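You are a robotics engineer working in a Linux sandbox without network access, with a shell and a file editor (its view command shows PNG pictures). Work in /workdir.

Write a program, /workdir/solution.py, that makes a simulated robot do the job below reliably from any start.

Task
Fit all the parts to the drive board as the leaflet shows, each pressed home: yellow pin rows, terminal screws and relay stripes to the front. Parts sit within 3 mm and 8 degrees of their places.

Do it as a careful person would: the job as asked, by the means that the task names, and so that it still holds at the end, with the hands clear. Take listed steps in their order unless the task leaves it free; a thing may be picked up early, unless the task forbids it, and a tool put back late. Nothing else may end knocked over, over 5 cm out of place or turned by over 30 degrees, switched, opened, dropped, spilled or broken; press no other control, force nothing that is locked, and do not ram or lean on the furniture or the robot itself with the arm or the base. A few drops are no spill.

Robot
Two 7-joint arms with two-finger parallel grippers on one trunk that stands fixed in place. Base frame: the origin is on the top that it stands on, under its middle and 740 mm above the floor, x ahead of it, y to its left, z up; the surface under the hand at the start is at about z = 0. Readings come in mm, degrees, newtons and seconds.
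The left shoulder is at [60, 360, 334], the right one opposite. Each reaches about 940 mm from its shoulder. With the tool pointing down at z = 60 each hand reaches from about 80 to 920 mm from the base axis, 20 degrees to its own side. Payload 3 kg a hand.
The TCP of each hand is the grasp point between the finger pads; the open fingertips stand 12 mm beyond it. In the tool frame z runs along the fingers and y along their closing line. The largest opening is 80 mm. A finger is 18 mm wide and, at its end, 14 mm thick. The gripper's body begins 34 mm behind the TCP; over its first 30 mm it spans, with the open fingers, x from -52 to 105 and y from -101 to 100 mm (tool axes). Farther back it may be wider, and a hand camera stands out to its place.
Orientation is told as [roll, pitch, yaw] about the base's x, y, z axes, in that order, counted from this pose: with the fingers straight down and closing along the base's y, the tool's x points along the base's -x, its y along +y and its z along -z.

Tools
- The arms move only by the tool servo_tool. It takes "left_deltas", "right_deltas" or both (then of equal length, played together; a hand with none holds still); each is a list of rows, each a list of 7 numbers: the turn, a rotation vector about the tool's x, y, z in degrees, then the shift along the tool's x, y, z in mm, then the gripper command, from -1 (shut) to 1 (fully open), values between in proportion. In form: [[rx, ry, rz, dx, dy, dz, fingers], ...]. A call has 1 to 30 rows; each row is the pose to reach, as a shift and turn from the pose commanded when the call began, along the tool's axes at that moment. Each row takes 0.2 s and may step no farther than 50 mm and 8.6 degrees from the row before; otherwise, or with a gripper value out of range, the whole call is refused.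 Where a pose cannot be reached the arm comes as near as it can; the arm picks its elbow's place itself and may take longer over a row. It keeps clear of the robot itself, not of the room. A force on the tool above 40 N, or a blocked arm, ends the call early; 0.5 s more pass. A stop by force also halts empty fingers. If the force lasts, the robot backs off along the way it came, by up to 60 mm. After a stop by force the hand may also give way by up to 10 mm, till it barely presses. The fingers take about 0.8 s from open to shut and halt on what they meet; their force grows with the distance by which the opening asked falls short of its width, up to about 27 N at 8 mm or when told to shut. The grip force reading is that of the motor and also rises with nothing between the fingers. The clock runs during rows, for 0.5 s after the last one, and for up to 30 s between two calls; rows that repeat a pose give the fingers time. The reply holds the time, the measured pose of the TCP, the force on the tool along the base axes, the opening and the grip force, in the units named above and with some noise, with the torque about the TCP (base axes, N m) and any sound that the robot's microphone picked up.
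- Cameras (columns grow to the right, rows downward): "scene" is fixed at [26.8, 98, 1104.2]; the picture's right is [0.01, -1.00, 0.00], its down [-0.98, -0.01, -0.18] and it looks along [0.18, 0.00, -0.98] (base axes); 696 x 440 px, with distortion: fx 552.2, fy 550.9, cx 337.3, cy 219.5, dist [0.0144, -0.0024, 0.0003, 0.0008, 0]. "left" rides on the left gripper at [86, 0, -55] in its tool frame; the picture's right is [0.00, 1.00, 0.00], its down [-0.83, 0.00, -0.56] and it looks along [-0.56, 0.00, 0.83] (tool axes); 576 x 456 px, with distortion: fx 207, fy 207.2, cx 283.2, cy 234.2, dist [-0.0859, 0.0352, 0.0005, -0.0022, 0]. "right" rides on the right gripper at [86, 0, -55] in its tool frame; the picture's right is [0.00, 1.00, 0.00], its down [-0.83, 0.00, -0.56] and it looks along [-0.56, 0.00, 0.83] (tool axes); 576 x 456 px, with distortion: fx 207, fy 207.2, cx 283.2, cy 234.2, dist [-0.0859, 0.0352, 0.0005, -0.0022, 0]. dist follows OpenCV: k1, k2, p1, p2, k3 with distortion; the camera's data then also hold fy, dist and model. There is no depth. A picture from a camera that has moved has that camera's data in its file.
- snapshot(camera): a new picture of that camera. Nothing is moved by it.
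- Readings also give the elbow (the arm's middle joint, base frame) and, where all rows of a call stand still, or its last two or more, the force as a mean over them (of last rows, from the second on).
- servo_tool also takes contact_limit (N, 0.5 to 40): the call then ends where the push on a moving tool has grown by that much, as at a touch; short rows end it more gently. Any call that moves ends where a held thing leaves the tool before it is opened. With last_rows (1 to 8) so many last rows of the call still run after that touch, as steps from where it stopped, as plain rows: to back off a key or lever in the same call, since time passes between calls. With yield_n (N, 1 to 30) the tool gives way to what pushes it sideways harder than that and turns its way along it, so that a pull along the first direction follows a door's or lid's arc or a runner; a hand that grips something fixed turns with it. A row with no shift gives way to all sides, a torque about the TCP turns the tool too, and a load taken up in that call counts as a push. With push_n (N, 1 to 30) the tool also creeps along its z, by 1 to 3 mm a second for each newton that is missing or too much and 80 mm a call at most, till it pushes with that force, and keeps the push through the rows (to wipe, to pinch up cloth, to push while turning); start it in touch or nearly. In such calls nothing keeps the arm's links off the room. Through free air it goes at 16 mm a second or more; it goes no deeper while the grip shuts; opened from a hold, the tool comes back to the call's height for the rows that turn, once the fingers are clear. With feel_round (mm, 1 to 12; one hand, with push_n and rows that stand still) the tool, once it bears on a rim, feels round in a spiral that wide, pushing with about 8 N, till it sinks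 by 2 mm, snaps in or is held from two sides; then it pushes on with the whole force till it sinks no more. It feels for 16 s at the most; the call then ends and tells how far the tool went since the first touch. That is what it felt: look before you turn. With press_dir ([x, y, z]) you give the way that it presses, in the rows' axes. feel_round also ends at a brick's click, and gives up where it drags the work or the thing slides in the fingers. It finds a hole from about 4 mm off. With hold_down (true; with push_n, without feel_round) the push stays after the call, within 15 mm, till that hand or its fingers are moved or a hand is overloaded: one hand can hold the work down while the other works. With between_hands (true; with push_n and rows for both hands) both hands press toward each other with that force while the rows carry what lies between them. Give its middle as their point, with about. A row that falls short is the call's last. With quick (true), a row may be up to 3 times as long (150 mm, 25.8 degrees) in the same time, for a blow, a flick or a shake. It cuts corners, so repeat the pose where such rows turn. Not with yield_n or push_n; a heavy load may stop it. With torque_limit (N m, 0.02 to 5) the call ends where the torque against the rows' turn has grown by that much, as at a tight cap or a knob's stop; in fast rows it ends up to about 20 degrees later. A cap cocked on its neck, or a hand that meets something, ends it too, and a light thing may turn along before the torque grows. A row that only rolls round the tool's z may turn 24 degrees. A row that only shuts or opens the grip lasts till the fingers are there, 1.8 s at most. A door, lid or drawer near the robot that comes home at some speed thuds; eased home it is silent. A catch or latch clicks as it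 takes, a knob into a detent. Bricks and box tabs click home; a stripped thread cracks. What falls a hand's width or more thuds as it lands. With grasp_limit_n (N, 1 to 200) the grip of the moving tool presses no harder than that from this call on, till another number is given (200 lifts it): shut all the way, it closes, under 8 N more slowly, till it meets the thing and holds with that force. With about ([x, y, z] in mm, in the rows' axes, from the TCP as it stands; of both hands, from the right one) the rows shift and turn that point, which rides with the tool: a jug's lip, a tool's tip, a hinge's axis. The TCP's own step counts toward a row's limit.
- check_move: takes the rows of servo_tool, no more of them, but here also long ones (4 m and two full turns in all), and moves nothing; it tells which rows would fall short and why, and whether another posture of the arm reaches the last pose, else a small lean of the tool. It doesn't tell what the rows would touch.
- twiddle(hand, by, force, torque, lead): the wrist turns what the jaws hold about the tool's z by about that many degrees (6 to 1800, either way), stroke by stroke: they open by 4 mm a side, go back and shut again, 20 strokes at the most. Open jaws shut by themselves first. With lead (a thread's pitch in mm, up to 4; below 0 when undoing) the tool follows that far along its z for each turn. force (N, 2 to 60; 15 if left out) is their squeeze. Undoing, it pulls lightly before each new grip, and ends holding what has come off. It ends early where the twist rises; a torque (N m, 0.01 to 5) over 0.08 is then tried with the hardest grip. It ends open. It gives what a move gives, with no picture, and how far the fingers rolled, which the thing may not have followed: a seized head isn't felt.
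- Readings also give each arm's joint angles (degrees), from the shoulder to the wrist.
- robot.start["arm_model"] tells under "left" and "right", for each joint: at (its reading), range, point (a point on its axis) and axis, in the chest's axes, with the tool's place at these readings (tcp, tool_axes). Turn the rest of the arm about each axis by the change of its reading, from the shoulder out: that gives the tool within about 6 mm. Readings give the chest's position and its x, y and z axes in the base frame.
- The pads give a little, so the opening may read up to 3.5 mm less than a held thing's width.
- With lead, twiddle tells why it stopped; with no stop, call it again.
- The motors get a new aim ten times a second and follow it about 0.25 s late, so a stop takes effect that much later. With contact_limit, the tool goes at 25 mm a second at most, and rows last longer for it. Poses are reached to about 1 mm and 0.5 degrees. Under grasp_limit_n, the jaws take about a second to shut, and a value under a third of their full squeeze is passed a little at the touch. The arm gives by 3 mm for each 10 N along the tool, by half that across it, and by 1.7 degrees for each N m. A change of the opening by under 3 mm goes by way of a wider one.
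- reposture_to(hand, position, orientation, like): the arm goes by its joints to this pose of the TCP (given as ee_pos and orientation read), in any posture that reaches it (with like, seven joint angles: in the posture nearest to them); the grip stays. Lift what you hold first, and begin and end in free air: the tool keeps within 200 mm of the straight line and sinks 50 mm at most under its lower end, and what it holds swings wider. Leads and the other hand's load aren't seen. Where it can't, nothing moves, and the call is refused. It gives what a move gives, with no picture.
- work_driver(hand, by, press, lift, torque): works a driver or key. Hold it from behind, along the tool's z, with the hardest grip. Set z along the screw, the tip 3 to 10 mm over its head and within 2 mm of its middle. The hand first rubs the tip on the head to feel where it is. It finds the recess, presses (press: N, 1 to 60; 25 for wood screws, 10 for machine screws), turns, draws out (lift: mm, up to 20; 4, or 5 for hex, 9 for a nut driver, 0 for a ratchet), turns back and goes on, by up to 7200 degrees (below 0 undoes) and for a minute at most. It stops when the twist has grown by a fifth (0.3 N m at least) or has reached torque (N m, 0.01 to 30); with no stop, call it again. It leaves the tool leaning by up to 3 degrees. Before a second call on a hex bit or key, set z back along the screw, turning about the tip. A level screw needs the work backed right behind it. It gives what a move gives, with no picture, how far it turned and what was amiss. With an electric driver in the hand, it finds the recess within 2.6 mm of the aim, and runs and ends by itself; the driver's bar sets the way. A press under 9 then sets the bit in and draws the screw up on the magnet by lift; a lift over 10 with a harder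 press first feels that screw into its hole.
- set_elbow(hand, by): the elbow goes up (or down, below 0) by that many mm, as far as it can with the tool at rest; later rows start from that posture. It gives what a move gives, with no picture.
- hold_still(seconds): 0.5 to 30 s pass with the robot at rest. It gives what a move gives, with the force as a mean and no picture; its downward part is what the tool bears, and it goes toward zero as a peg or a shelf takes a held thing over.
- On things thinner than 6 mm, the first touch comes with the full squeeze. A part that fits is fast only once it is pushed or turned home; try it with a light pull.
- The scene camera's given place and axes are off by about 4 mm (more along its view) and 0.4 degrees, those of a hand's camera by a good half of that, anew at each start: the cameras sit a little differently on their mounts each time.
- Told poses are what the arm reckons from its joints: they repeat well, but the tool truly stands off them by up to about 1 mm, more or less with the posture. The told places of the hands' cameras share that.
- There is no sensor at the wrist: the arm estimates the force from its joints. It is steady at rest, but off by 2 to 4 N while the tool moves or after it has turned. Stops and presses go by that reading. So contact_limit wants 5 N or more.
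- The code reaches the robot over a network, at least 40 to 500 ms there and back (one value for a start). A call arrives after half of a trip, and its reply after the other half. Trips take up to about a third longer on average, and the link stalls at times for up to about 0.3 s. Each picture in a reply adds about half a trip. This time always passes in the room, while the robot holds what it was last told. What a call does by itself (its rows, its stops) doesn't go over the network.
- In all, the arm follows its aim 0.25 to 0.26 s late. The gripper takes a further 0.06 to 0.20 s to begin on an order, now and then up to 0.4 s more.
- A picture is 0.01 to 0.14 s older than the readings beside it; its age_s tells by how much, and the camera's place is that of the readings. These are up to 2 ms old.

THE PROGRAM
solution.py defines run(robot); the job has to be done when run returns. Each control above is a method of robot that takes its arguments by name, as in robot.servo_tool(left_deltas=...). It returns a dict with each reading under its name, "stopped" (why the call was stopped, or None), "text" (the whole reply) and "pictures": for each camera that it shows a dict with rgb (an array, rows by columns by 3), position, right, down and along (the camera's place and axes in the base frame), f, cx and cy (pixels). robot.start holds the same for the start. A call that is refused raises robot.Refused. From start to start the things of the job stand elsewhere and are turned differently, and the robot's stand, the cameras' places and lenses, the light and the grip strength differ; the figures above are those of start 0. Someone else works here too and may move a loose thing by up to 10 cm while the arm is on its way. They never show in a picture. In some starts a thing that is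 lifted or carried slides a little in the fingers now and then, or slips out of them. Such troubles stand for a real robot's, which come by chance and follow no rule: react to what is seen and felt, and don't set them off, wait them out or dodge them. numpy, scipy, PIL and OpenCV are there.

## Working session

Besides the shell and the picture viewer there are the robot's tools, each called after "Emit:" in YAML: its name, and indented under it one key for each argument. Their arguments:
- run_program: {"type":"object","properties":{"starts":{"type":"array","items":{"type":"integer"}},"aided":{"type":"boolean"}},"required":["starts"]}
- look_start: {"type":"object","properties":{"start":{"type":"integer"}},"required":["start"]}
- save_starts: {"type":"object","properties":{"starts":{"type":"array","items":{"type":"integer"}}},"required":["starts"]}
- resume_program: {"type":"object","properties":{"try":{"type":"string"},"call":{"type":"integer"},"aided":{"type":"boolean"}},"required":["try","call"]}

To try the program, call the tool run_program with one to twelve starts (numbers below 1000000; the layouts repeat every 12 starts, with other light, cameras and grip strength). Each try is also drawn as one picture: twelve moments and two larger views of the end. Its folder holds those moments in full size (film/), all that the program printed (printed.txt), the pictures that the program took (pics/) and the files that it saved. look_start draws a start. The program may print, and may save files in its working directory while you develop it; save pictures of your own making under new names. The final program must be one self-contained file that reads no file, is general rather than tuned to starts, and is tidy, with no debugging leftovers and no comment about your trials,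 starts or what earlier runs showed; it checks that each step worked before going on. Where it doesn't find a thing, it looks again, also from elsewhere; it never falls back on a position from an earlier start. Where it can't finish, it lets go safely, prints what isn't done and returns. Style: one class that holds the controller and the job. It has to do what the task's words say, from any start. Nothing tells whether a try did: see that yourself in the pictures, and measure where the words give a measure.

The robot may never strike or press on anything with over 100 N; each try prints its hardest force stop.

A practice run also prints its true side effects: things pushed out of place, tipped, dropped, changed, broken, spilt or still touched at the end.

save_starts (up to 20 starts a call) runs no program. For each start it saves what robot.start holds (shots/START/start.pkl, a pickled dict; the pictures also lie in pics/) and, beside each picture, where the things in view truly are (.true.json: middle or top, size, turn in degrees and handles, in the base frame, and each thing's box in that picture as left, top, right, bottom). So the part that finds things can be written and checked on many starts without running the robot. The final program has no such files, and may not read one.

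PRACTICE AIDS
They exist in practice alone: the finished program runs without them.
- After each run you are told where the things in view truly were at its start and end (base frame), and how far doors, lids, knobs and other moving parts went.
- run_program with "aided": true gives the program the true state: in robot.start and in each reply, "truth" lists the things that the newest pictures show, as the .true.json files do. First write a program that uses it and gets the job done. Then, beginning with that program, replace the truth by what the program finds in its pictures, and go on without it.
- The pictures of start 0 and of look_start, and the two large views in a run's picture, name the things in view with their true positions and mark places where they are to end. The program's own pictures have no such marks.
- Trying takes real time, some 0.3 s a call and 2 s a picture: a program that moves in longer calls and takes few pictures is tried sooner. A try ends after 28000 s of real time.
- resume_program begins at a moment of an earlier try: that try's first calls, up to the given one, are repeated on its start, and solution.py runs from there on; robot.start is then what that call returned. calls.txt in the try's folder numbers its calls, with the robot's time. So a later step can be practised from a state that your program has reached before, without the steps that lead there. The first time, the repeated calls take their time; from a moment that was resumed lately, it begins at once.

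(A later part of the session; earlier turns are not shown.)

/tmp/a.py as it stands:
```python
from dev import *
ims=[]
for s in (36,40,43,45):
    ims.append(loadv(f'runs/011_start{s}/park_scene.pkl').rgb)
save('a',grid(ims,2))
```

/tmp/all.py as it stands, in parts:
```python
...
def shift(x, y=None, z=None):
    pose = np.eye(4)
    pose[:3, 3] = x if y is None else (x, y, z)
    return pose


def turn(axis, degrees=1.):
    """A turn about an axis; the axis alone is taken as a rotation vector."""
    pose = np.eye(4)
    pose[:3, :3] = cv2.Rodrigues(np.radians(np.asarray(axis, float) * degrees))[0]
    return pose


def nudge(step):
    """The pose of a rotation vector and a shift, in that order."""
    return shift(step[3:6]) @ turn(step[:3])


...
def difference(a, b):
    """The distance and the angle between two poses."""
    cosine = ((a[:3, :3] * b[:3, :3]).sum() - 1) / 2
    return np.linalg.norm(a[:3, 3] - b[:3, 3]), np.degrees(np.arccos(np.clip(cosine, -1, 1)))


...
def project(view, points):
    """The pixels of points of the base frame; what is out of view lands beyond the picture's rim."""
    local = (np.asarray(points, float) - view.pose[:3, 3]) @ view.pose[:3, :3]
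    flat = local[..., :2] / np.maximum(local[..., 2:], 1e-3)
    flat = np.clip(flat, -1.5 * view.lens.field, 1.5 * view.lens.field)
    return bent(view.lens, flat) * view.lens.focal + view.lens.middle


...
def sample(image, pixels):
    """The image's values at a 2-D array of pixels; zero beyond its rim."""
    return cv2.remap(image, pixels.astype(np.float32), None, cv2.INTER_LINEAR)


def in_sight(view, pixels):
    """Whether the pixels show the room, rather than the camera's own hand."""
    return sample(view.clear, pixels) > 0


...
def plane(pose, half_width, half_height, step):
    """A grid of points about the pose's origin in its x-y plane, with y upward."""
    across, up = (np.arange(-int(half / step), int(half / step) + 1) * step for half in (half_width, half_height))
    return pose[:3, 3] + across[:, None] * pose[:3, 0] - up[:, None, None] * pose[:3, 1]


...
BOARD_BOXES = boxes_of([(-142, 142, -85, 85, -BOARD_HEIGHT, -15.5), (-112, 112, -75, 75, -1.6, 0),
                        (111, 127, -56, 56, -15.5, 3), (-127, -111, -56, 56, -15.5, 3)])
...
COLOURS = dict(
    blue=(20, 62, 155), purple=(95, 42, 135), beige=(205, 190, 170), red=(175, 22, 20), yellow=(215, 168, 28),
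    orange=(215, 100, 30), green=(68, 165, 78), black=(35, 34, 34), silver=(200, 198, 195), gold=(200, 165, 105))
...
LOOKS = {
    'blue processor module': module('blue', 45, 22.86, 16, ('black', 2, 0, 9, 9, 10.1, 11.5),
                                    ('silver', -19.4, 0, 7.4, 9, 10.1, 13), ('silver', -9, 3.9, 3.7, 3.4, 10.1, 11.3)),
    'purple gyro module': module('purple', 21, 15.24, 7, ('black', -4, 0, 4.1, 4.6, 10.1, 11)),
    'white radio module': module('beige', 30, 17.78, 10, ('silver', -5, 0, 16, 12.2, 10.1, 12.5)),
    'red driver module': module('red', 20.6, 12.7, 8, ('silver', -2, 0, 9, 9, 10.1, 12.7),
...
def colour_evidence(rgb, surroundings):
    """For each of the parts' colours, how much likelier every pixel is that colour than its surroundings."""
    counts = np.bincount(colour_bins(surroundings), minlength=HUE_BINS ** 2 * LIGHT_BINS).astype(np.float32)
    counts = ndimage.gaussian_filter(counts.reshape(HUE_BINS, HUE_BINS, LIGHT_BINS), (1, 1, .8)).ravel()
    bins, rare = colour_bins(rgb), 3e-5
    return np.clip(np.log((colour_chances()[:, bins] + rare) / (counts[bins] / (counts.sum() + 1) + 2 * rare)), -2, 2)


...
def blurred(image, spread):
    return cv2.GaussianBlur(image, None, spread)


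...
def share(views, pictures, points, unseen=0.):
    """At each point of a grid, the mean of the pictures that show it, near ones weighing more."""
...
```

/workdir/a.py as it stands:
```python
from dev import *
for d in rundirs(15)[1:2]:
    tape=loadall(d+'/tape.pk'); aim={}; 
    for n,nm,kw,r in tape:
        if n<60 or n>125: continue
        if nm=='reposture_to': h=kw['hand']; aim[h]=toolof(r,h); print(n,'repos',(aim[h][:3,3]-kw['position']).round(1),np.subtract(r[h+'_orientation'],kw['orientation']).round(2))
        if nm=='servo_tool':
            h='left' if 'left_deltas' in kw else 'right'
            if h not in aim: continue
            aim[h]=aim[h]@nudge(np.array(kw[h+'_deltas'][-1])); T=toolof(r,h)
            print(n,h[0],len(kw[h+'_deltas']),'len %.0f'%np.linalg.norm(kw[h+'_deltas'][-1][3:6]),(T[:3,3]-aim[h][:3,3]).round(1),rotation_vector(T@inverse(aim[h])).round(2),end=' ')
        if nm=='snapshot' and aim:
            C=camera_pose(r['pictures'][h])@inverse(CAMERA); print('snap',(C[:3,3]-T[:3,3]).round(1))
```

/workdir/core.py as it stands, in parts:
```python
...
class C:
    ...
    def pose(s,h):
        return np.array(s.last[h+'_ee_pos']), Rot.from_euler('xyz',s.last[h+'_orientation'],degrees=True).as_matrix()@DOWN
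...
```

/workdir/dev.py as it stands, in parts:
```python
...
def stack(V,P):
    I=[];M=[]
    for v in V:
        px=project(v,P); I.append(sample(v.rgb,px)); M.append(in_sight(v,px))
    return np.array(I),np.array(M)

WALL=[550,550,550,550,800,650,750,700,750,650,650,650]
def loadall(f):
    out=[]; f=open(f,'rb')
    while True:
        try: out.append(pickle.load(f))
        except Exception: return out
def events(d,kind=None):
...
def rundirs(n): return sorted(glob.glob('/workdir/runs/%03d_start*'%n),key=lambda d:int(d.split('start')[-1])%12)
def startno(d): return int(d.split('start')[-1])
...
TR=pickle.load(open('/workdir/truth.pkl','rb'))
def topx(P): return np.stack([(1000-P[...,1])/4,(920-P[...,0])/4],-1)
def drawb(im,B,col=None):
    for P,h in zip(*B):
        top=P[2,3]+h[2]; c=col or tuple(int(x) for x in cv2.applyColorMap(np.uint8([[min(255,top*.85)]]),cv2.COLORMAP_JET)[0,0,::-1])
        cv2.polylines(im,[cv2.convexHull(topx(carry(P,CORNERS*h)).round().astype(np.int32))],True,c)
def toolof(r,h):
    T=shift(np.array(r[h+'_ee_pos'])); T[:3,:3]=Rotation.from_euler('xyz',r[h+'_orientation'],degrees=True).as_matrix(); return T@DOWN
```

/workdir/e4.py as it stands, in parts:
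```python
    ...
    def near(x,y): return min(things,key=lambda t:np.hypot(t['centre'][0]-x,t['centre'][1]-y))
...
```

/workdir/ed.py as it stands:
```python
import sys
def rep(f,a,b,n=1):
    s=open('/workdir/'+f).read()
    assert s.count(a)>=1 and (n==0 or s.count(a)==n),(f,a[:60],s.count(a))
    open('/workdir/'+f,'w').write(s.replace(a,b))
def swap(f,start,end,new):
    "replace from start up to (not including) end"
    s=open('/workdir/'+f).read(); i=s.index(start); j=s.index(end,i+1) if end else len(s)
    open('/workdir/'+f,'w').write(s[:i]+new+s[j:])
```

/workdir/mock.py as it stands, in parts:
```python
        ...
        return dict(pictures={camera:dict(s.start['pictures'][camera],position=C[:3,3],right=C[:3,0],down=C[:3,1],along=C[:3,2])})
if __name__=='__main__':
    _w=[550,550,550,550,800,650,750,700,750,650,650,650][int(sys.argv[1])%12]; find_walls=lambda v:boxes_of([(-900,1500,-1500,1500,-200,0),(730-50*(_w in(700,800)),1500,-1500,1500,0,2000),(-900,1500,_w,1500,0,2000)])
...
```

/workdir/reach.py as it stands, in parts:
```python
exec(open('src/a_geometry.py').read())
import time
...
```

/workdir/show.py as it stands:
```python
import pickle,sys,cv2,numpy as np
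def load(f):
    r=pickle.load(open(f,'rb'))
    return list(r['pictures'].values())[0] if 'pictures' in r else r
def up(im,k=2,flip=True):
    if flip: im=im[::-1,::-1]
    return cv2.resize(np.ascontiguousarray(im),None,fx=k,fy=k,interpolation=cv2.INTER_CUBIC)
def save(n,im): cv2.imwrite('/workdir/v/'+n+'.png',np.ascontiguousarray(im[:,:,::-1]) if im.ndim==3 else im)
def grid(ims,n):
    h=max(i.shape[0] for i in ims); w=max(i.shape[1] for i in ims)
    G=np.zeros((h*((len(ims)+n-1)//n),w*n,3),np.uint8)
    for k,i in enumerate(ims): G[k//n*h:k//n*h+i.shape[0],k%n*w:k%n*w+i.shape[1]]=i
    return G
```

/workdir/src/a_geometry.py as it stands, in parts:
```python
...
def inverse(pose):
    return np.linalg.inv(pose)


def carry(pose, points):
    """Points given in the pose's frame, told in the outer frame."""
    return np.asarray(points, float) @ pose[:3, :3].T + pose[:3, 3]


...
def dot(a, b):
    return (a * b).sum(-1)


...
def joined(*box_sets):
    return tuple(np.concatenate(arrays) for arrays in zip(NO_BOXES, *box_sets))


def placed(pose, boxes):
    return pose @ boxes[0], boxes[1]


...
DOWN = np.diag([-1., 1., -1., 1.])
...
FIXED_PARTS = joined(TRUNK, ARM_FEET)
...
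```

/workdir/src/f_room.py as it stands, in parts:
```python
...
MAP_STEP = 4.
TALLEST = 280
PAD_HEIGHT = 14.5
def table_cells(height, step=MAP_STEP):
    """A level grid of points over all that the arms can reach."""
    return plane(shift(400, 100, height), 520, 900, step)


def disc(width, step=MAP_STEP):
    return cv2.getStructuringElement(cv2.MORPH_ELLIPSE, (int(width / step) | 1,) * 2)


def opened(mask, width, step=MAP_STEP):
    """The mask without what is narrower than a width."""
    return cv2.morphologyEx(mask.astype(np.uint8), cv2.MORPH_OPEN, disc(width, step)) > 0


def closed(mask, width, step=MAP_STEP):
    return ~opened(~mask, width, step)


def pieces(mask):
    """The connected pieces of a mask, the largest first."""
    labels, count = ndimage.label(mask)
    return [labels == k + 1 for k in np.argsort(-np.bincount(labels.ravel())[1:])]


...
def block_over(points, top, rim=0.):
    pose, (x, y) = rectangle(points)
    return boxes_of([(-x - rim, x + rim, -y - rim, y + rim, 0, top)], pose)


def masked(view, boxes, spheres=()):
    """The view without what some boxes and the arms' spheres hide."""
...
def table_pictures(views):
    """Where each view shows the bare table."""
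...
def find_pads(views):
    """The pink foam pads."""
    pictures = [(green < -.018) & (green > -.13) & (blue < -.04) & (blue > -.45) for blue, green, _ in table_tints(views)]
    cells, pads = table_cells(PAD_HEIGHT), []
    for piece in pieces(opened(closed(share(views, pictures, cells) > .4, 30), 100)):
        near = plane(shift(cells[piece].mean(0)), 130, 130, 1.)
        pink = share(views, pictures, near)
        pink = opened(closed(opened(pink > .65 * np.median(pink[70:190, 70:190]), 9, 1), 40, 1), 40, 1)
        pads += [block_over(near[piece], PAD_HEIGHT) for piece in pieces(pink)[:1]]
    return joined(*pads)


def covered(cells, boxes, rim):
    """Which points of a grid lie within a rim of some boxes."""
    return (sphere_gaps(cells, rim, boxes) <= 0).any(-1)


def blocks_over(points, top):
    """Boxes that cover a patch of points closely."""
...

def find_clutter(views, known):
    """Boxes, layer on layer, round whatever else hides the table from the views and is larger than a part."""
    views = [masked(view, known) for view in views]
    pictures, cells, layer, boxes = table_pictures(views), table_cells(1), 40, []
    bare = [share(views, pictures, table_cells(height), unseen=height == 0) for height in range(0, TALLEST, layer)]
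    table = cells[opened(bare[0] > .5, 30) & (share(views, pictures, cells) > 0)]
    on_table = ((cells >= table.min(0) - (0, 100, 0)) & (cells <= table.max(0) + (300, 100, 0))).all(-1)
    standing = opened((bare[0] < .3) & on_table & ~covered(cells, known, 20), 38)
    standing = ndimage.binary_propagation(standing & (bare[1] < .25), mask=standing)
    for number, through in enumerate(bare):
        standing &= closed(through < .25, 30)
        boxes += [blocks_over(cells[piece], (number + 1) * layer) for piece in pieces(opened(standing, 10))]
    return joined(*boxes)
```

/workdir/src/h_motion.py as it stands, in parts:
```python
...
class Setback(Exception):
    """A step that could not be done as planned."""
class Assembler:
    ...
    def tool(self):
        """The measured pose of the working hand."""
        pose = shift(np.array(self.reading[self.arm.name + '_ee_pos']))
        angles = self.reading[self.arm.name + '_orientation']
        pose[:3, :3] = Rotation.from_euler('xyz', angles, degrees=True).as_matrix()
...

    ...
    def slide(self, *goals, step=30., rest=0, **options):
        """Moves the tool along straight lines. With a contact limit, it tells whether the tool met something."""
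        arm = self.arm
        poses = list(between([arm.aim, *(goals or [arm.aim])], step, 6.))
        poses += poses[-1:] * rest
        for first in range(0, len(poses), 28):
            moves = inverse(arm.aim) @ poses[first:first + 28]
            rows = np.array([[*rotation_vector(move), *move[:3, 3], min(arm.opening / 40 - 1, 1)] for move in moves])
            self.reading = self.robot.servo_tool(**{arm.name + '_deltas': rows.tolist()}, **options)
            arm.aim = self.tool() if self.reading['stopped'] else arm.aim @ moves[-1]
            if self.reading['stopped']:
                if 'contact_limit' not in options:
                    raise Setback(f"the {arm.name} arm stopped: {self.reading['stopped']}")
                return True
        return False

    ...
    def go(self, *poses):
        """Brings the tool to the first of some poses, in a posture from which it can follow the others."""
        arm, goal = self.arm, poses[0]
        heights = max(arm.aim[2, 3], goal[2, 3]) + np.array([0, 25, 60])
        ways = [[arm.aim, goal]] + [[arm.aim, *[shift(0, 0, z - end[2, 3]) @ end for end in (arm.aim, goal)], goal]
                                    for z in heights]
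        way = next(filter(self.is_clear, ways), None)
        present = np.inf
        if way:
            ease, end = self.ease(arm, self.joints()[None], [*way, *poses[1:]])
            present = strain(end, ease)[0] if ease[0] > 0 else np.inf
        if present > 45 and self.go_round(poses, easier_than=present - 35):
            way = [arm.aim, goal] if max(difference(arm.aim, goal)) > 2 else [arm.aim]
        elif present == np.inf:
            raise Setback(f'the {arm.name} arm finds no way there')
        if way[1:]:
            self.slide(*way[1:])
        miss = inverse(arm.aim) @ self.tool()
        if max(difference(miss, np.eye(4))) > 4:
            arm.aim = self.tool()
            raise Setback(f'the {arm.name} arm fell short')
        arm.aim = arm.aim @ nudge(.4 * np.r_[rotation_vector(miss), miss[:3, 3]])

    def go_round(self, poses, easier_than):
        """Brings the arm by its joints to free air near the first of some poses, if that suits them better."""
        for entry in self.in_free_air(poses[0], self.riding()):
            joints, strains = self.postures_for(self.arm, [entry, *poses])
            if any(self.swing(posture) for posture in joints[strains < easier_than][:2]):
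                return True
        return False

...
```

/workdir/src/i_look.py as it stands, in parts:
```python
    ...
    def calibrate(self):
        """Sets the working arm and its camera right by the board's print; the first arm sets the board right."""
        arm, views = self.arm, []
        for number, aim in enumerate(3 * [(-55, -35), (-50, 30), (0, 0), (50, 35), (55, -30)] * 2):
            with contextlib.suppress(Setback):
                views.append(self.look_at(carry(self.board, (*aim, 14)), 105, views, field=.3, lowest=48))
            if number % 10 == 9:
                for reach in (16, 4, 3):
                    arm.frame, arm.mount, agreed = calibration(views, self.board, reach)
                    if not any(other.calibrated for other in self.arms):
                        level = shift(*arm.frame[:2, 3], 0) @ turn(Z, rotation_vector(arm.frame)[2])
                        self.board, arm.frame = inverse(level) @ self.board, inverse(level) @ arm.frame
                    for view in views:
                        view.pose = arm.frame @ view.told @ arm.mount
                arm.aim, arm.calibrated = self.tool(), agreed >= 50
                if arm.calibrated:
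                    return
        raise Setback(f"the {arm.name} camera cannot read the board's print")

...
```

```bash
cd /workdir && sed -i 's/aim\[h\]=toolof(r,h); print/aim[h]=T=toolof(r,h); print/' a.py; python3 a.py | cut -c1-150
```

```text
76 repos [ 0.5 -0.3  0.3] [-0.06  0.17  0.17]
snap [ 0.5 -0.9 -1.2]
78 r 18 len 73 [-0.3 -0.  -0.5] [-0.34  0.02 -0.38] snap [ 0.8 -0.9 -1.3]
80 r 11 len 101 [-0.8  0.5  0.5] [-0.11 -0.1  -0.12] snap [ 0.7 -1.  -1.4]
82 r 6 len 135 [ 0.2  0.7 -0.9] [-0.34  0.31 -0.22] snap [ 0.8 -1.1 -0.9]
84 repos [0.6 0.1 0.2] [ 0.48 -0.05  0.53]
85 repos [0.5 0.2 0. ] [-0.13 -0.08  0.14]
86 repos [ 0.4 -0.  -0. ] [0.11 0.06 0.12]
87 repos [ 0.1 -0.3 -0.2] [-0.08  0.1   0.03]
snap [ 0.2 -1.  -0.7]
89 repos [-0.3  0.  -0.5] [-0.01 -0.12  0.11]
90 repos [0.3 0.7 0.1] [ 0.07 -0.26 -0.22]
snap [ 1.6 -1.2 -1.4]
92 r 7 len 149 [-1.  -0.2  0.5] [ 0.02 -0.17  0.2 ] snap [ 0.6 -1.1 -1.1]
94 r 11 len 318 [ 0.7 -0.3 -0.5] [0.33 0.15 0.38] snap [ 0.2 -0.8 -1.1]
96 r 9 len 113 [ 1.6 -0.2 -0.4] [ 0.2  -0.18  0.09] snap [ 0.6 -0.7 -1.5]
98 r 6 len 152 [ 1.3 -0.3 -1.8] [ 0.24 -0.28  0.07] snap [ 1.  -0.8 -1.5]
100 repos [0.5 0.2 0.3] [-0.22 -0.06  0.1 ]
101 repos [ 0.2 -0.3 -0.3] [-0.11 -0.13  0.27]
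102 repos [ 1.   0.6 -0. ] [-0.1  0.1  0.1]
snap [-170.9   40.2 -504.4]
snap [ -58.4  677.  -506.3]
110 repos [0.1 0.3 0. ] [ 0.11 -0.18 -0.05]
111 repos [ 0.  -0.2  0.2] [-0.3   0.01  0.05]
112 l 2 len 32 [-0.   0.5 -0.5] [-0.07 -0.19  0.13] snap [-0.4  0.9 -0.5]
114 l 2 len 32 [-0.4  0.4 -0.6] [-0.17 -0.2   0.03] 115 repos [0.1 0.2 0.4] [ 0.23 -0.22  0.16]
116 repos [-0.  -0.  -0.3] [-0.07  0.25  0.05]
117 repos [ 0.1  0.5 -0.2] [ 0.01 -0.16  0.05]
118 l 2 len 56 [-0.4 -0.6 -0.5] [-0.01 -0.03 -0.24] snap [-0.6  1.  -0.2]
120 l 7 len 61 [-0.2 -0.3  0.3] [ 0.18 -0.35 -0.19] snap [-0.4  1.1 -1. ]
122 l 2 len 48 [-1.  -0.7  0.2] [ 0.06 -0.4  -0.05] 123 repos [-0.2  0.4  0.3] [0.05 0.12 0.11]
124 repos [ 0.2  0.4 -0.1] [0.07 0.02 0.21]
125 repos [-0.4 -0.   0.3] [ 0.08 -0.06 -0.01]
```

```bash
cd /workdir && cat > a.py <<'E'
from dev import *
for hyp in ('meas','req','chain'):
  E=[]
  for d in rundirs(15):
    tape=loadall(d+'/tape.pk'); aim={}; k={}
    for n,nm,kw,r in tape:
        if nm=='reposture_to':
            h=kw['hand']; k[h]=0; aim[h]=toolof(r,h) if hyp!='req' else toolof({h+'_ee_pos':kw['position'],h+'_orientation':kw['orientation']},h)
        if nm=='servo_tool':
            h='left' if 'left_deltas' in kw else 'right'
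            if h not in aim: continue
            row=np.array(kw[h+'_deltas'][-1]); aim[h]=aim[h]@nudge(row); T=toolof(r,h); k[h]+=1
            E.append((k[h],np.linalg.norm(row[3:6]),np.linalg.norm(row[:3]),*difference(T,aim[h]),startno(d),n,len(kw[h+'_deltas'])))
            if hyp=='chain': aim[h]=T
  E=np.array(E)
  print(hyp,[ (kk,[np.sqrt((E[m,3:5]**2).mean(0)).round(2) for m in ((E[:,0]==kk)&(E[:,1]<80),(E[:,0]==kk)&(E[:,1]>150))]) for kk in (1,2,3,5)])
  if hyp=='chain': print(E[E[:,3]>3].round(1))
E
python3 a.py | cut -c1-350; grep -B8 -A3 "#68 " runs/015_start79/log.txt | cut -c1-150
```

```text
meas [(1, [array([0.83, 0.32]), array([2.45, 0.36])]), (2, [array([1.09, 0.34]), array([1.66, 0.35])]), (3, [array([1.57, 0.33]), array([1.67, 0.3 ])]), (5, [array([1.66, 0.33]), array([2.46, 0.44])])]
req [(1, [array([0.64, 0.25]), array([0.67, 0.25])]), (2, [array([0.61, 0.25]), array([0.68, 0.26])]), (3, [array([0.62, 0.24]), array([0.62, 0.26])]), (5, [array([0.63, 0.23]), array([0.55, 0.28])])]
chain [(1, [array([0.83, 0.32]), array([2.45, 0.36])]), (2, [array([0.85, 0.28]), array([1.39, 0.36])]), (3, [array([0.83, 0.28]), array([1.59, 0.36])]), (5, [array([0.81, 0.28]), array([1.63, 0.26])])]
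[[  1.  817.5  18.7   3.    0.6  72.   98.   28. ]
 [  1.  834.1  67.9   3.4   0.4  73.   54.   28. ]
 [  1.  816.4  22.8   4.5   0.5  73.  103.   28. ]
 [  3.  580.7 147.3   3.6   0.7  73.  106.   28. ]
 [  4.  598.   24.9   3.2   0.6  74.   27.   20. ]
 [  1.  839.  127.1   4.    0.1  74.  203.   28. ]
 [  1.  830.4  29.9   3.6   0.3  75.  100.   28. ]
 [  1.  814.6  24.2   3.3   0.1  75.  121.   28. ]
 [  1.  835.6  82.2   3.9   0.4  75.  199.   28. ]
 [  1.  819.3  15.3   4.    0.2  76.   93.   28. ]
 [  1.  819.   33.4   3.4   0.5  77.   67.   28. ]
 [  1.  531.8  98.5   3.    0.4  78.   98.   18. ]
 [  1.  821.9  40.4   5.    0.6  79.   71.   28. ]
 [  1.  770.2  23.2   3.2   0.4  79.  119.   26. ]
 [  4.  823.4  51.5   4.4   0.4  80.   24.   28. ]
 [  1.  532.9 127.4   4.1   0.4  80.  100.   22. ]
 [  1.  822.1  65.1   4.7   0.4  81.   67.   28. ]
 [  1.  793.1  20.4   3.3   0.1  81.  117.   27. ]
 [  1.  788.1  17.3   3.8   0.4  82.  113.   27. ]
 [  1.  829.8 139.8   3.5   0.4  82.  158.   28. ]
 [  1.  782.6  24.3   3.3   0.5  82.  261.   27. ]
 [  3.  607.  133.9   3.3   0.2  83.   27.   23. ]
 [  1.  790.5  22.    5.1   0.3  83.  107.   27. ]
 [  1.  834.6  31.2   5.1   0.4  83.  123.   28. ]]
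  #56 repos l 0 [303.1, 210.5, 244.4] [22.5, 40.4, -86.2] [-3, -56, 66, 166, 6, 59, -56] dq 1.0 F [-0.7, 1.7, 2.0] w 0.0 16.7  t 114.1 114 13 
  #57 repos l 0 [270.3, 287.2, 106.3] [-15.0, 19.3, -104.0] [-32, -42, 83, 173, 42, 50, -100] dq 4.0 F [-3.3, -0.3, 1.5] w 0.0 16.5  t 116.0 117 13 
  #58 servo l 2 [302.1, 285.9, 60.5] [-15.2, 19.0, -104.6] [-59, -35, 105, 166, 43, 37, -102] dq 2.0 F [-3.5, 2.4, 1.7] w 0.0 16.3  t 117.0 118 13 
  #60 servo l 2 [270.2, 286.4, 106.0] [-15.0, 18.9, -104.5] [-32, -40, 82, 173, 41, 49, -100] dq 1.0 F [-2.6, 1.7, 1.2] w 0.0 16.0  t 119.0 121 13 
  #61 repos l 0 [251.5, 195.0, 99.7] [-15.2, 19.0, -104.5] [26, -7, 19, 167, -8, 43, -50] dq 1.0 F [-2.4, 2.1, 3.4] w 0.0 16.5  t 121.6 123 13 
  #62 servo l 2 [271.4, 214.6, 60.9] [-15.3, 19.0, -104.5] [21, 3, 16, 166, -20, 35, -45] dq 0.0 F [-4.3, 2.2, 2.8] w 0.0 16.3  t 122.6 124 13 
  #64 servo l 2 [299.3, 168.1, 60.8] [-15.3, 19.1, -104.5] [23, 9, 17, 156, -19, 39, -44] dq 0.0 F [-4.4, 1.4, 0.5] w 0.0 16.1  t 124.2 126 14 
  #66 servo l 16 [286.3, 207.8, 62.7] [14.1, 10.9, -9.9] [25, 2, 10, 167, -18, 28, 41] dq 1.0 F [0.3, 1.8, 1.0] w 0.0 15.8  t 128.8 130 14 
  #68 servo l 2 [286.6, 207.1, 103.0] [14.0, 10.8, -10.1] [26, -8, 11, 168, -10, 36, 35] dq 0.0 F [-0.7, 2.9, 2.2] w 0.0 16.1  t 131.8 137 16 
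  #69 repos l 0 [281.6, -68.9, 307.7] [-6.1, -11.1, -4.8] [22, -19, 42, 142, 10, 42, 51] dq 1.0 F [0.3, 2.9, 0.8] w 0.0 16.8  t 134.3 139 16 
  #70 repos l 0 [478.0, 359.4, 662.6] [0.2, -0.1, -0.1] [0, -15, 1, 85, 0, 110, 0] dq 1.0 F [0.2, 2.5, -0.6] w 0.0 16.1  t 137.5 141 16 
  #71 servo r 28 [313.6, 260.2, 148.6] [11.4, -6.5, 37.4] [40, 34, 29, 109, -15, 31, 37] dq 4.0 F [0.3, -0.1, -0.3] w 0.0 15.6  t 144.5 146 17 
```

```bash
cd /workdir
cat > a.py <<'E'
from dev import *
ims=[]
for d in rundirs(15):
    e=events(d,'survey')[0]; V=e.near+e.high
    P=plane(shift(400,100,3)@turn(Z,-90),900,520,4.)
    im=np.stack([share(e.near,[v.rgb[...,k] for v in e.near],P) for k in range(3)],-1); im=(255*(im/255)**.7).astype(np.uint8)
    im=np.ascontiguousarray(im); drawb(im,e.clutter); drawb(im,e.supports,(255,255,255)); drawb(im,e.walls,(255,0,255))
    L=startno(d)%12
    for t in TR[L]:
        if t['name'] in LOOKS: cv2.circle(im,tuple(topx(np.array(t['centre'])).astype(int).tolist()),4,(255,255,0))
    ims.append(im[35:250,40:390]); print(L,len(e.near),len(e.clutter[0]),(e.walls[0][2,1,3]-e.walls[1][2,1]-WALL[L]).round(1),(2*e.supports[1][:2,:2]).round(1).ravel())
save('a',cv2.resize(grid(ims,3),None,fx=1.5,fy=1.5))
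E
python3 a.py
```

```text
0 12 56 -4.0 [166. 164. 166. 165.]
1 13 62 -4.0 [168.3 164.4 166.4 163.9]
2 12 59 -4.0 [167.3 166.  167.  165. ]
3 12 62 -4.0 [168.  165.  166.3 165.3]
4 13 93 -2.0 [168.  165.1 166.4 166.3]
5 13 83 -4.0 [167.4 164.4 166.  164. ]
6 13 65 -4.0 [166.6 164.  166.  162. ]
7 12 72 -2.0 [167.9 165.5 172.1 164.9]
8 13 67 -4.0 [166.  164.  167.1 166.9]
9 13 77 0.0 [168. 164. 167. 165.]
10 13 81 -4.0 [168.  164.  166.7 165. ]
11 13 68 -4.0 [167. 164. 166. 162.]
```

View /workdir/v/a.png

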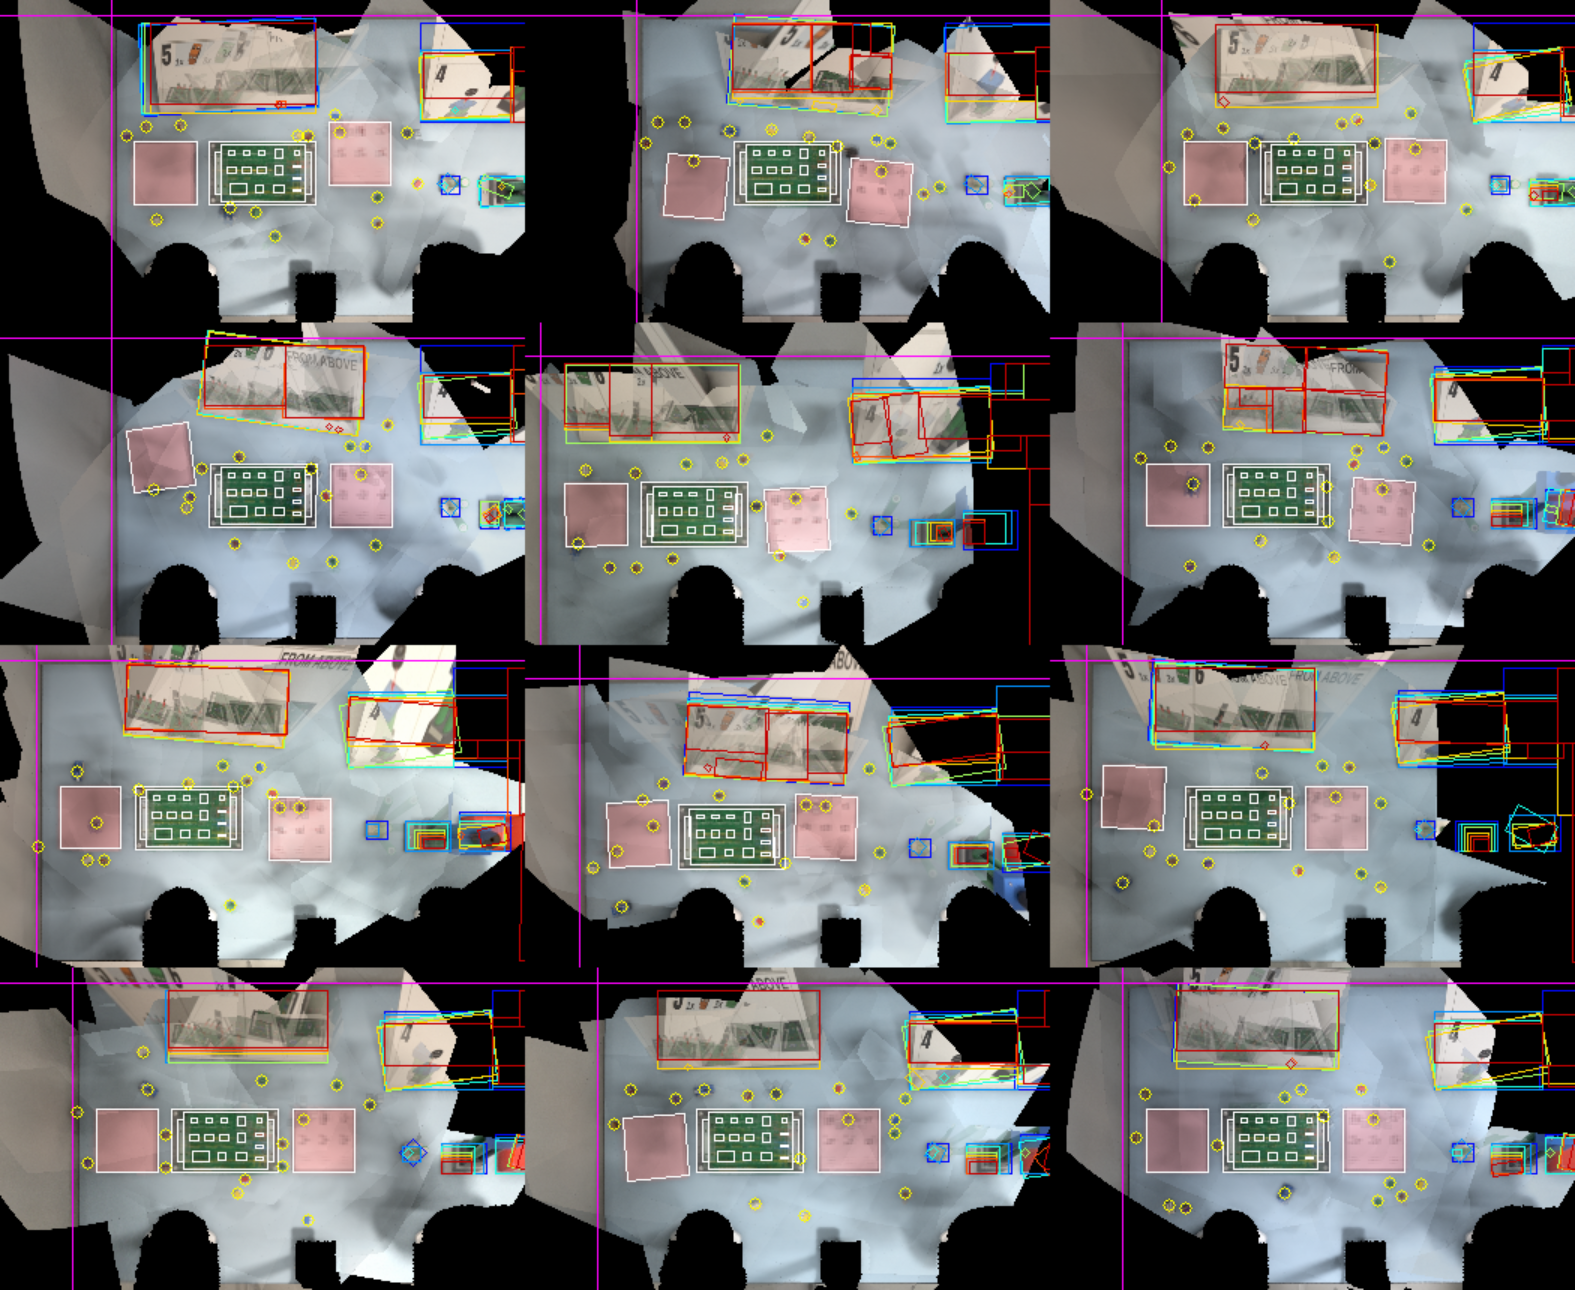

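```bash
cd /workdir && cat > a.py <<'E'
from ed import *
G,M,L,R='src/a_geometry.py','src/h_motion.py','src/i_look.py','src/f_room.py'
swap(R,'def find_clutter',None,'''def lean_of(views, details, foot):
    """How far the front of a wide thing leans back for each mm of height: where the views agree on its print."""
    front = table_cells(0)[foot.any(1), foot.argmax(1)[foot.any(1)]]
    leans, heights = np.arange(0, .8, .04), np.arange(30., 200, 4)[:, None, None]
    agreement = [np.mean(share(views, details, front + heights * (Z + lean * X)) ** 2) for lean in leans]
    return leans[np.argmax(agreement)] if max(agreement) > 1.3 * np.median(agreement) else 0.


def find_clutter(views, known):
    """Boxes, layer on layer, round whatever else hides the table from the views and is larger than a part."""
    views = [masked(view, known) for view in views]
    pictures, cells, layer = table_pictures(views), table_cells(1), 40
    details = [blurred(light, 1.) - blurred(light, 6.) for _, _, light in map(tints, views)]

    def hidden(height):
        return share(views, pictures, table_cells(height), unseen=height == 0) < .27

    table = cells[opened(share(views, pictures, cells) > .5, 30)]
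    on_table = ((cells >= table.min(0) - (0, 100, 0)) & (cells <= table.max(0) + (300, 100, 0))).all(-1)
    feet = hidden(0) & on_table & ~covered(cells, known, 20)
    standing = ndimage.binary_propagation(opened(feet, 38) & hidden(layer), mask=opened(feet, 38))
    slender = opened(feet & hidden(28) & hidden(54), 9) & (ndimage.distance_transform_edt(~standing) > 5)
    boxes = [blocks_over(cells[piece], 2 * layer) for piece in pieces(ndimage.binary_dilation(slender))]
    wide = [(foot, lean_of(views, details, foot)) for foot in pieces(opened(standing, 100))]
    for height in range(0, TALLEST, layer):
        if height > layer:
            standing &= closed(hidden(height), 30)
        for foot, lean in wide:
            edge = ndimage.binary_dilation(foot, iterations=8) & feet
            standing &= ~edge | (edge.cumsum(1) * MAP_STEP > .9 * lean * height)
        boxes += [blocks_over(cells[piece], height + layer) for piece in pieces(opened(standing, 10))]
    return joined(*boxes)
''')
rep(M,'''                arm.aim = self.tool()
                if self.reading['stopped']:
                    raise Setback(f"the {arm.name} arm stopped: {self.reading['stopped']}")
            last''','''                arm.aim = self.tool() if self.reading['stopped'] else arm.frame @ pose @ DOWN
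                if self.reading['stopped']:
                    raise Setback(f"the {arm.name} arm stopped: {self.reading['stopped']}")
            last''')
swap(M,'        miss = inverse(arm.aim) @ self.tool()','    def go_round','''        for _ in range(2):
            if max(difference(arm.aim, self.tool())) < 2:
                return
            arm.aim = self.tool()
            if max(difference(arm.aim, goal)) < 10:
                self.slide(goal)
            else:
                break
        raise Setback(f'the {arm.name} arm fell short')

''')
rep(L,'''                for reach in (16, 4, 3):
''','''                told_aim = inverse(arm.frame) @ arm.aim
                for reach in (16, 4, 3):
''')
rep(L,"arm.aim, arm.calibrated = self.tool(), agreed >= 50","arm.aim, arm.calibrated = arm.frame @ told_aim, agreed >= 50")
E
python3 a.py
cat > a.py <<'E'
from dev import *
import dev
ims=[]
_l=dev.lean_of
def ll(*a): r=_l(*a); print('lean',r,end=' '); return r
dev.lean_of=ll
for d in rundirs(15):
    e=events(d,'survey')[0]; V=e.near+e.high; L=startno(d)%12
    P=plane(shift(400,100,3)@turn(Z,-90),900,520,4.)
    im=np.stack([share(e.near,[v.rgb[...,k] for v in e.near],P) for k in range(3)],-1); im=(255*(im/255)**.7).astype(np.uint8)
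    t=time.time(); C=find_clutter(V,joined(FIXED_PARTS,tuple(a[1:] for a in e.walls),e.supports))
    im=np.ascontiguousarray(im); drawb(im,C); drawb(im,e.walls,(255,0,255))
    ims.append(im[35:200,90:440]); print(L,len(C[0]),'%.1fs'%(time.time()-t),[min(((p[:2,3]-t['centre'][:2]).round(1).tolist() for p in e.supports[0][:2]),key=np.linalg.norm) for t in TR[L] if 'pad' in t['name']])
save('a',cv2.resize(grid(ims,3),None,fx=1.4,fy=1.4))
E
python3 a.py
```

```text
lean 0.52 lean 0.0 lean 0.24 0 51 7.6s [[-0.5, 0.9], [0.0, -1.6]]
lean 0.52 lean 0.52 lean 0.28 1 39 6.4s [[1.0, -0.8], [0.9, 0.1]]
lean 0.52 lean 0.52 lean 0.24 2 46 7.1s [[0.8, -2.1], [-0.0, -0.9]]
lean 0.56 lean 0.52 lean 0.28 3 46 7.0s [[0.5, 0.9], [-0.0, -2.5]]
lean 0.4 lean 0.28 lean 0.16 4 70 7.1s [[-0.2, -1.7], [0.9, -0.1]]
lean 0.4 lean 0.52 lean 0.76 5 73 6.4s [[-0.9, -1.0], [1.0, -2.0]]
lean 0.4 lean 0.52 lean 0.24 6 69 7.2s [[-0.1, -0.5], [1.0, -1.0]]
lean 0.4 lean 0.52 lean 0.2 7 69 7.7s [[2.0, -1.5], [0.8, 0.0]]
lean 0.52 lean 0.52 8 69 6.4s [[-1.0, -1.9], [-0.6, -1.0]]
lean 0.52 lean 0.24 lean 0.0 9 74 7.0s [[-0.1, 0.7], [1.3, -1.4]]
lean 0.4 lean 0.52 lean 0.76 10 71 7.5s [[0.1, 0.3], [0.0, -1.4]]
lean 0.52 lean 0.52 lean 0.76 11 64 8.7s [[-0.0, -1.0], [0.5, -0.1]]
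```

View /workdir/v/a.png

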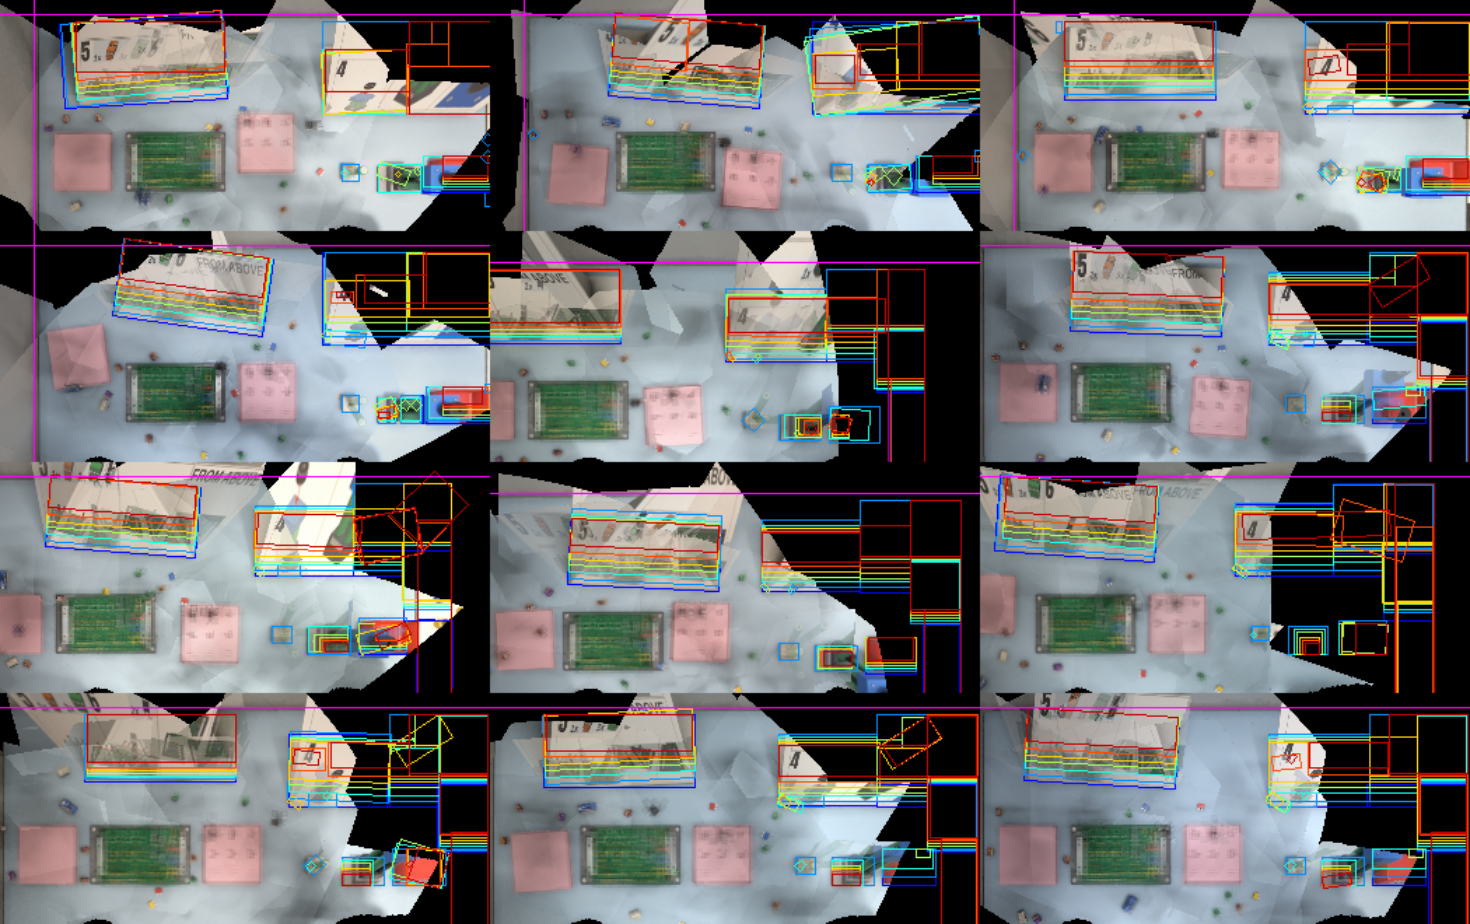

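```bash
cd /workdir && cat > a.py <<'E'
from ed import *
G,M,L,R='src/a_geometry.py','src/h_motion.py','src/i_look.py','src/f_room.py'
swap(R,'    slender = opened(','    for height in range(0, TALLEST, layer):','''    wide = [foot for foot in pieces(opened(standing, 100)) if foot.any(1).sum() * MAP_STEP > 350]
    wide, boxes = [(foot, lean_of(views, details, foot)) for foot in wide], []
''')
rep(R,"np.arange(0, .8, .04)","np.arange(0, .6, .04)")
rep(R,"block_over(near[piece], PAD_HEIGHT)","block_over(near[piece], PAD_HEIGHT, -1.)")
E
python3 a.py
cat > t6.py <<'E'
from dev import *
def sightings(views, room, board):
    cells=plane(shift(*board[:2,3],0),380,520,2.5); heights=(3,10,17,24,31)
    colours=[list(COLOURS).index(c) for c in ('blue','purple','beige','red','yellow','orange','green','black')]
    total=np.zeros((len(heights),)+cells.shape[:2]+(len(colours),),np.float32); weight=np.full(total.shape[:3],1e-7,np.float32)
    for v in views:
        v=masked(v,room); ground=masked(v,placed(board,BOARD_BOXES)).clear>0
        ev=np.ascontiguousarray(np.moveaxis(colour_evidence(blurred(v.rgb,.7),v.rgb[ground])[colours],0,-1))
        for k,h in enumerate(heights):
            px=project(v,cells+h*Z); d=cells-v.pose[:3,3]; w=in_sight(v,px)*(1e5/dot(d,d))**2
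            total[k]+=sample(ev,px)*w[...,None]; weight[k]+=w
    M=(total-2*.02)/(weight[...,None]+.02)
    S=np.array([blurred(m,1.6) for m in M])
    return cells,S.max(0),np.take(heights,S.argmax(0)),colours
if __name__=='__main__':
  ims=[]
  for d in rundirs(15):
    e=events(d,'survey')[0]; L=startno(d)%12; t=time.time()
    cells,S,H,cols=sightings(e.near,joined(FIXED_PARTS,tuple(a[1:] for a in e.walls),e.clutter),e.board)
    out=[]
    for k,c in enumerate(cols):
        s=S[...,k]; pk=(s==cv2.dilate(s,disc(22,2.5)))&(s>-1.2); P=cells[pk]; v=s[pk]; o=np.argsort(-v)
        T=[t for t in TR[L] if t['name'] in LOOKS and LOOKS[t['name']][0][0]==list(COLOURS)[c]]
        D=np.array([np.hypot(*(P[:,:2]-t['centre'][:2]).T) for t in T]).reshape(len(T),-1)
        onb=(np.abs(carry(inverse(e.board),P)[:,:2])<(144,87)).all(1)
        false=(D.min(0)>20)
        out.append('%s %s/%s/b%d'%(list(COLOURS)[c][:3],','.join('%.1f'%v[x<13].max(initial=-9) for x in D),','.join('%.1f'%x for x in np.sort(v[false&~onb])[::-1][:2]),(false&onb).sum()))
    print(L,' '.join(out),'%.0fs'%(time.time()-t))
    rgb=np.array(list(COLOURS.values()),float)[cols]; rgb[-1]=(0,255,255); rgb*=255/rgb.max(1)[:,None]
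    ims.append(np.rot90((rgb[S.argmax(-1)]*np.clip((S.max(-1)+1.6)/2.5,0,1)[...,None]).astype(np.uint8)))
  save('a',cv2.resize(grid(ims,4),None,fx=1,fy=1))
E
python3 t6.py
```

```text
0 blu 0.3,-0.1/-1.1,-1.1/b25 pur 0.9/-1.1,-1.1/b29 bei 1.8/1.7,1.5/b40 red -9.0,-9.0,-0.8,-9.0/-1.0,-1.1/b22 yel 0.1/-0.1,-0.7/b23 ora 0.7/-0.2,-0.7/b21 gre 0.9,1.1,0.6/-1.1,-1.1/b26 bla -0.6,1.3/1.0,1.0/b34 4s
1 blu 0.2,-0.1/-1.1,-1.1/b24 pur 1.0/-1.1,-1.1/b25 bei 1.7/1.6,1.4/b37 red -9.0,0.0,-0.7,0.4/-1.0,-1.1/b19 yel 0.5/-0.4,-0.5/b17 ora 0.1/0.1,-0.2/b19 gre 0.3,0.8,0.2/-1.1,-1.1/b21 bla -9.0,-0.2/2.0,1.5/b40 4s
2 blu -0.0,0.2/-1.1,-1.2/b25 pur 0.7/-0.8,-1.1/b27 bei 1.7/1.6,1.5/b41 red -0.1,-0.9,-1.0,-0.1/-1.1,-1.2/b25 yel 1.2/0.3,-0.1/b18 ora -0.0/-0.0,-0.1/b18 gre 0.3,0.6,0.5/-1.1,-1.2/b25 bla 1.8,0.3/1.5,1.5/b41 4s
3 blu 0.1,0.1/-1.1,-1.1/b28 pur 1.2/-0.7,-1.1/b32 bei 1.9/1.4,1.3/b46 red -1.0,-1.0,-1.1,0.5/-1.1,-1.1/b24 yel 1.2/0.1,-0.6/b18 ora 0.3/-0.0,-0.5/b20 gre 1.0,1.0,0.4/-1.1,-1.1/b32 bla 1.8,0.7/1.5,1.5/b36 4s
4 blu 0.1,-0.7/-1.1,-1.1/b26 pur 0.8/-1.0,-1.1/b28 bei 1.9/1.7,1.7/b39 red -1.2,-1.1,-0.5,-0.0/-1.1,-1.1/b26 yel 0.5/-0.1,-0.2/b19 ora 0.2/0.3,0.2/b18 gre 0.4,0.7,1.0/-1.1,-1.1/b29 bla 1.7,0.5/1.1,1.1/b34 5s
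5 blu 0.4,-0.2/-1.1,-1.1/b27 pur 1.4/-1.0,-1.0/b31 bei 1.6/1.9,1.6/b38 red -0.4,-1.0,-1.1,-0.2/-1.1,-1.1/b25 yel 1.1/-0.3,-0.4/b18 ora -0.1/0.0,-0.3/b18 gre 1.2,1.2,1.2/-1.1,-1.1/b35 bla 1.5,1.0/1.2,1.0/b34 4s
6 blu -0.1,-0.2/-1.1,-1.1/b24 pur 1.0/-1.0,-1.1/b27 bei 1.8/1.9,1.9/b43 red -0.8,-0.7,-1.0,-0.5/-0.7,-1.0/b26 yel 1.3/-0.0,-0.3/b18 ora 0.4/0.0,-0.1/b21 gre 0.8,0.7,1.0/-1.1,-1.1/b26 bla -0.0,-0.1/1.1,0.6/b32 4s
7 blu 0.1,-0.0/-1.1,-1.1/b18 pur 1.1/-1.0,-1.1/b23 bei 1.9/1.7,1.5/b38 red -9.0,-0.8,0.2,-0.9/-1.0,-1.1/b20 yel 1.3/-0.1,-0.6/b17 ora 0.4/0.2,-0.1/b17 gre 0.0,0.8,0.0/-1.1,-1.1/b34 bla 0.0,-0.2/1.3,1.3/b36 4s
8 blu -0.5,-0.2/-1.1,-1.1/b27 pur 1.2/-0.7,-1.1/b31 bei 1.9/1.8,1.6/b38 red -0.6,-1.0,-1.0,-0.3/-1.1,-1.1/b25 yel 1.1/0.7,-0.2/b17 ora 0.1/0.9,0.2/b17 gre 0.7,0.5,0.9/-1.1,-1.1/b25 bla 1.7,1.5/1.3,1.3/b31 5s
9 blu -0.7,-0.6/-1.1,-1.1/b28 pur 0.9/-1.0,-1.1/b29 bei 1.9/1.9,1.7/b45 red -1.1,-1.1,-9.0,0.3/-1.0,-1.1/b27 yel 1.3/-0.1,-0.5/b15 ora 0.6/0.2,-0.3/b14 gre 0.8,0.4,0.4/-1.1,-1.1/b29 bla 0.0,1.4/1.7,1.7/b37 5s
10 blu -0.0,0.8/-0.9,-1.0/b27 pur 0.9/-0.9,-1.0/b33 bei 1.9/1.8,1.7/b42 red -0.7,-1.2,-0.3,-0.4/-0.9,-1.1/b26 yel 0.5/1.1,0.2/b17 ora 0.7/0.8,0.1/b17 gre 0.7,0.6,0.3/-0.9,-1.0/b30 bla 0.7,1.3/0.8,0.8/b34 5s
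11 blu 0.7,-0.5/-1.0,-1.1/b28 pur 1.4/-0.9,-1.0/b33 bei 1.8/1.9,1.7/b41 red -0.7,-0.9,-0.6,-0.9/-0.8,-1.1/b26 yel 1.5/0.1,0.1/b20 ora 0.6/-0.0,-0.2/b19 gre 0.5,0.7,1.0/-1.0,-1.1/b26 bla 1.6,0.5/1.4,1.3/b37 4s
```

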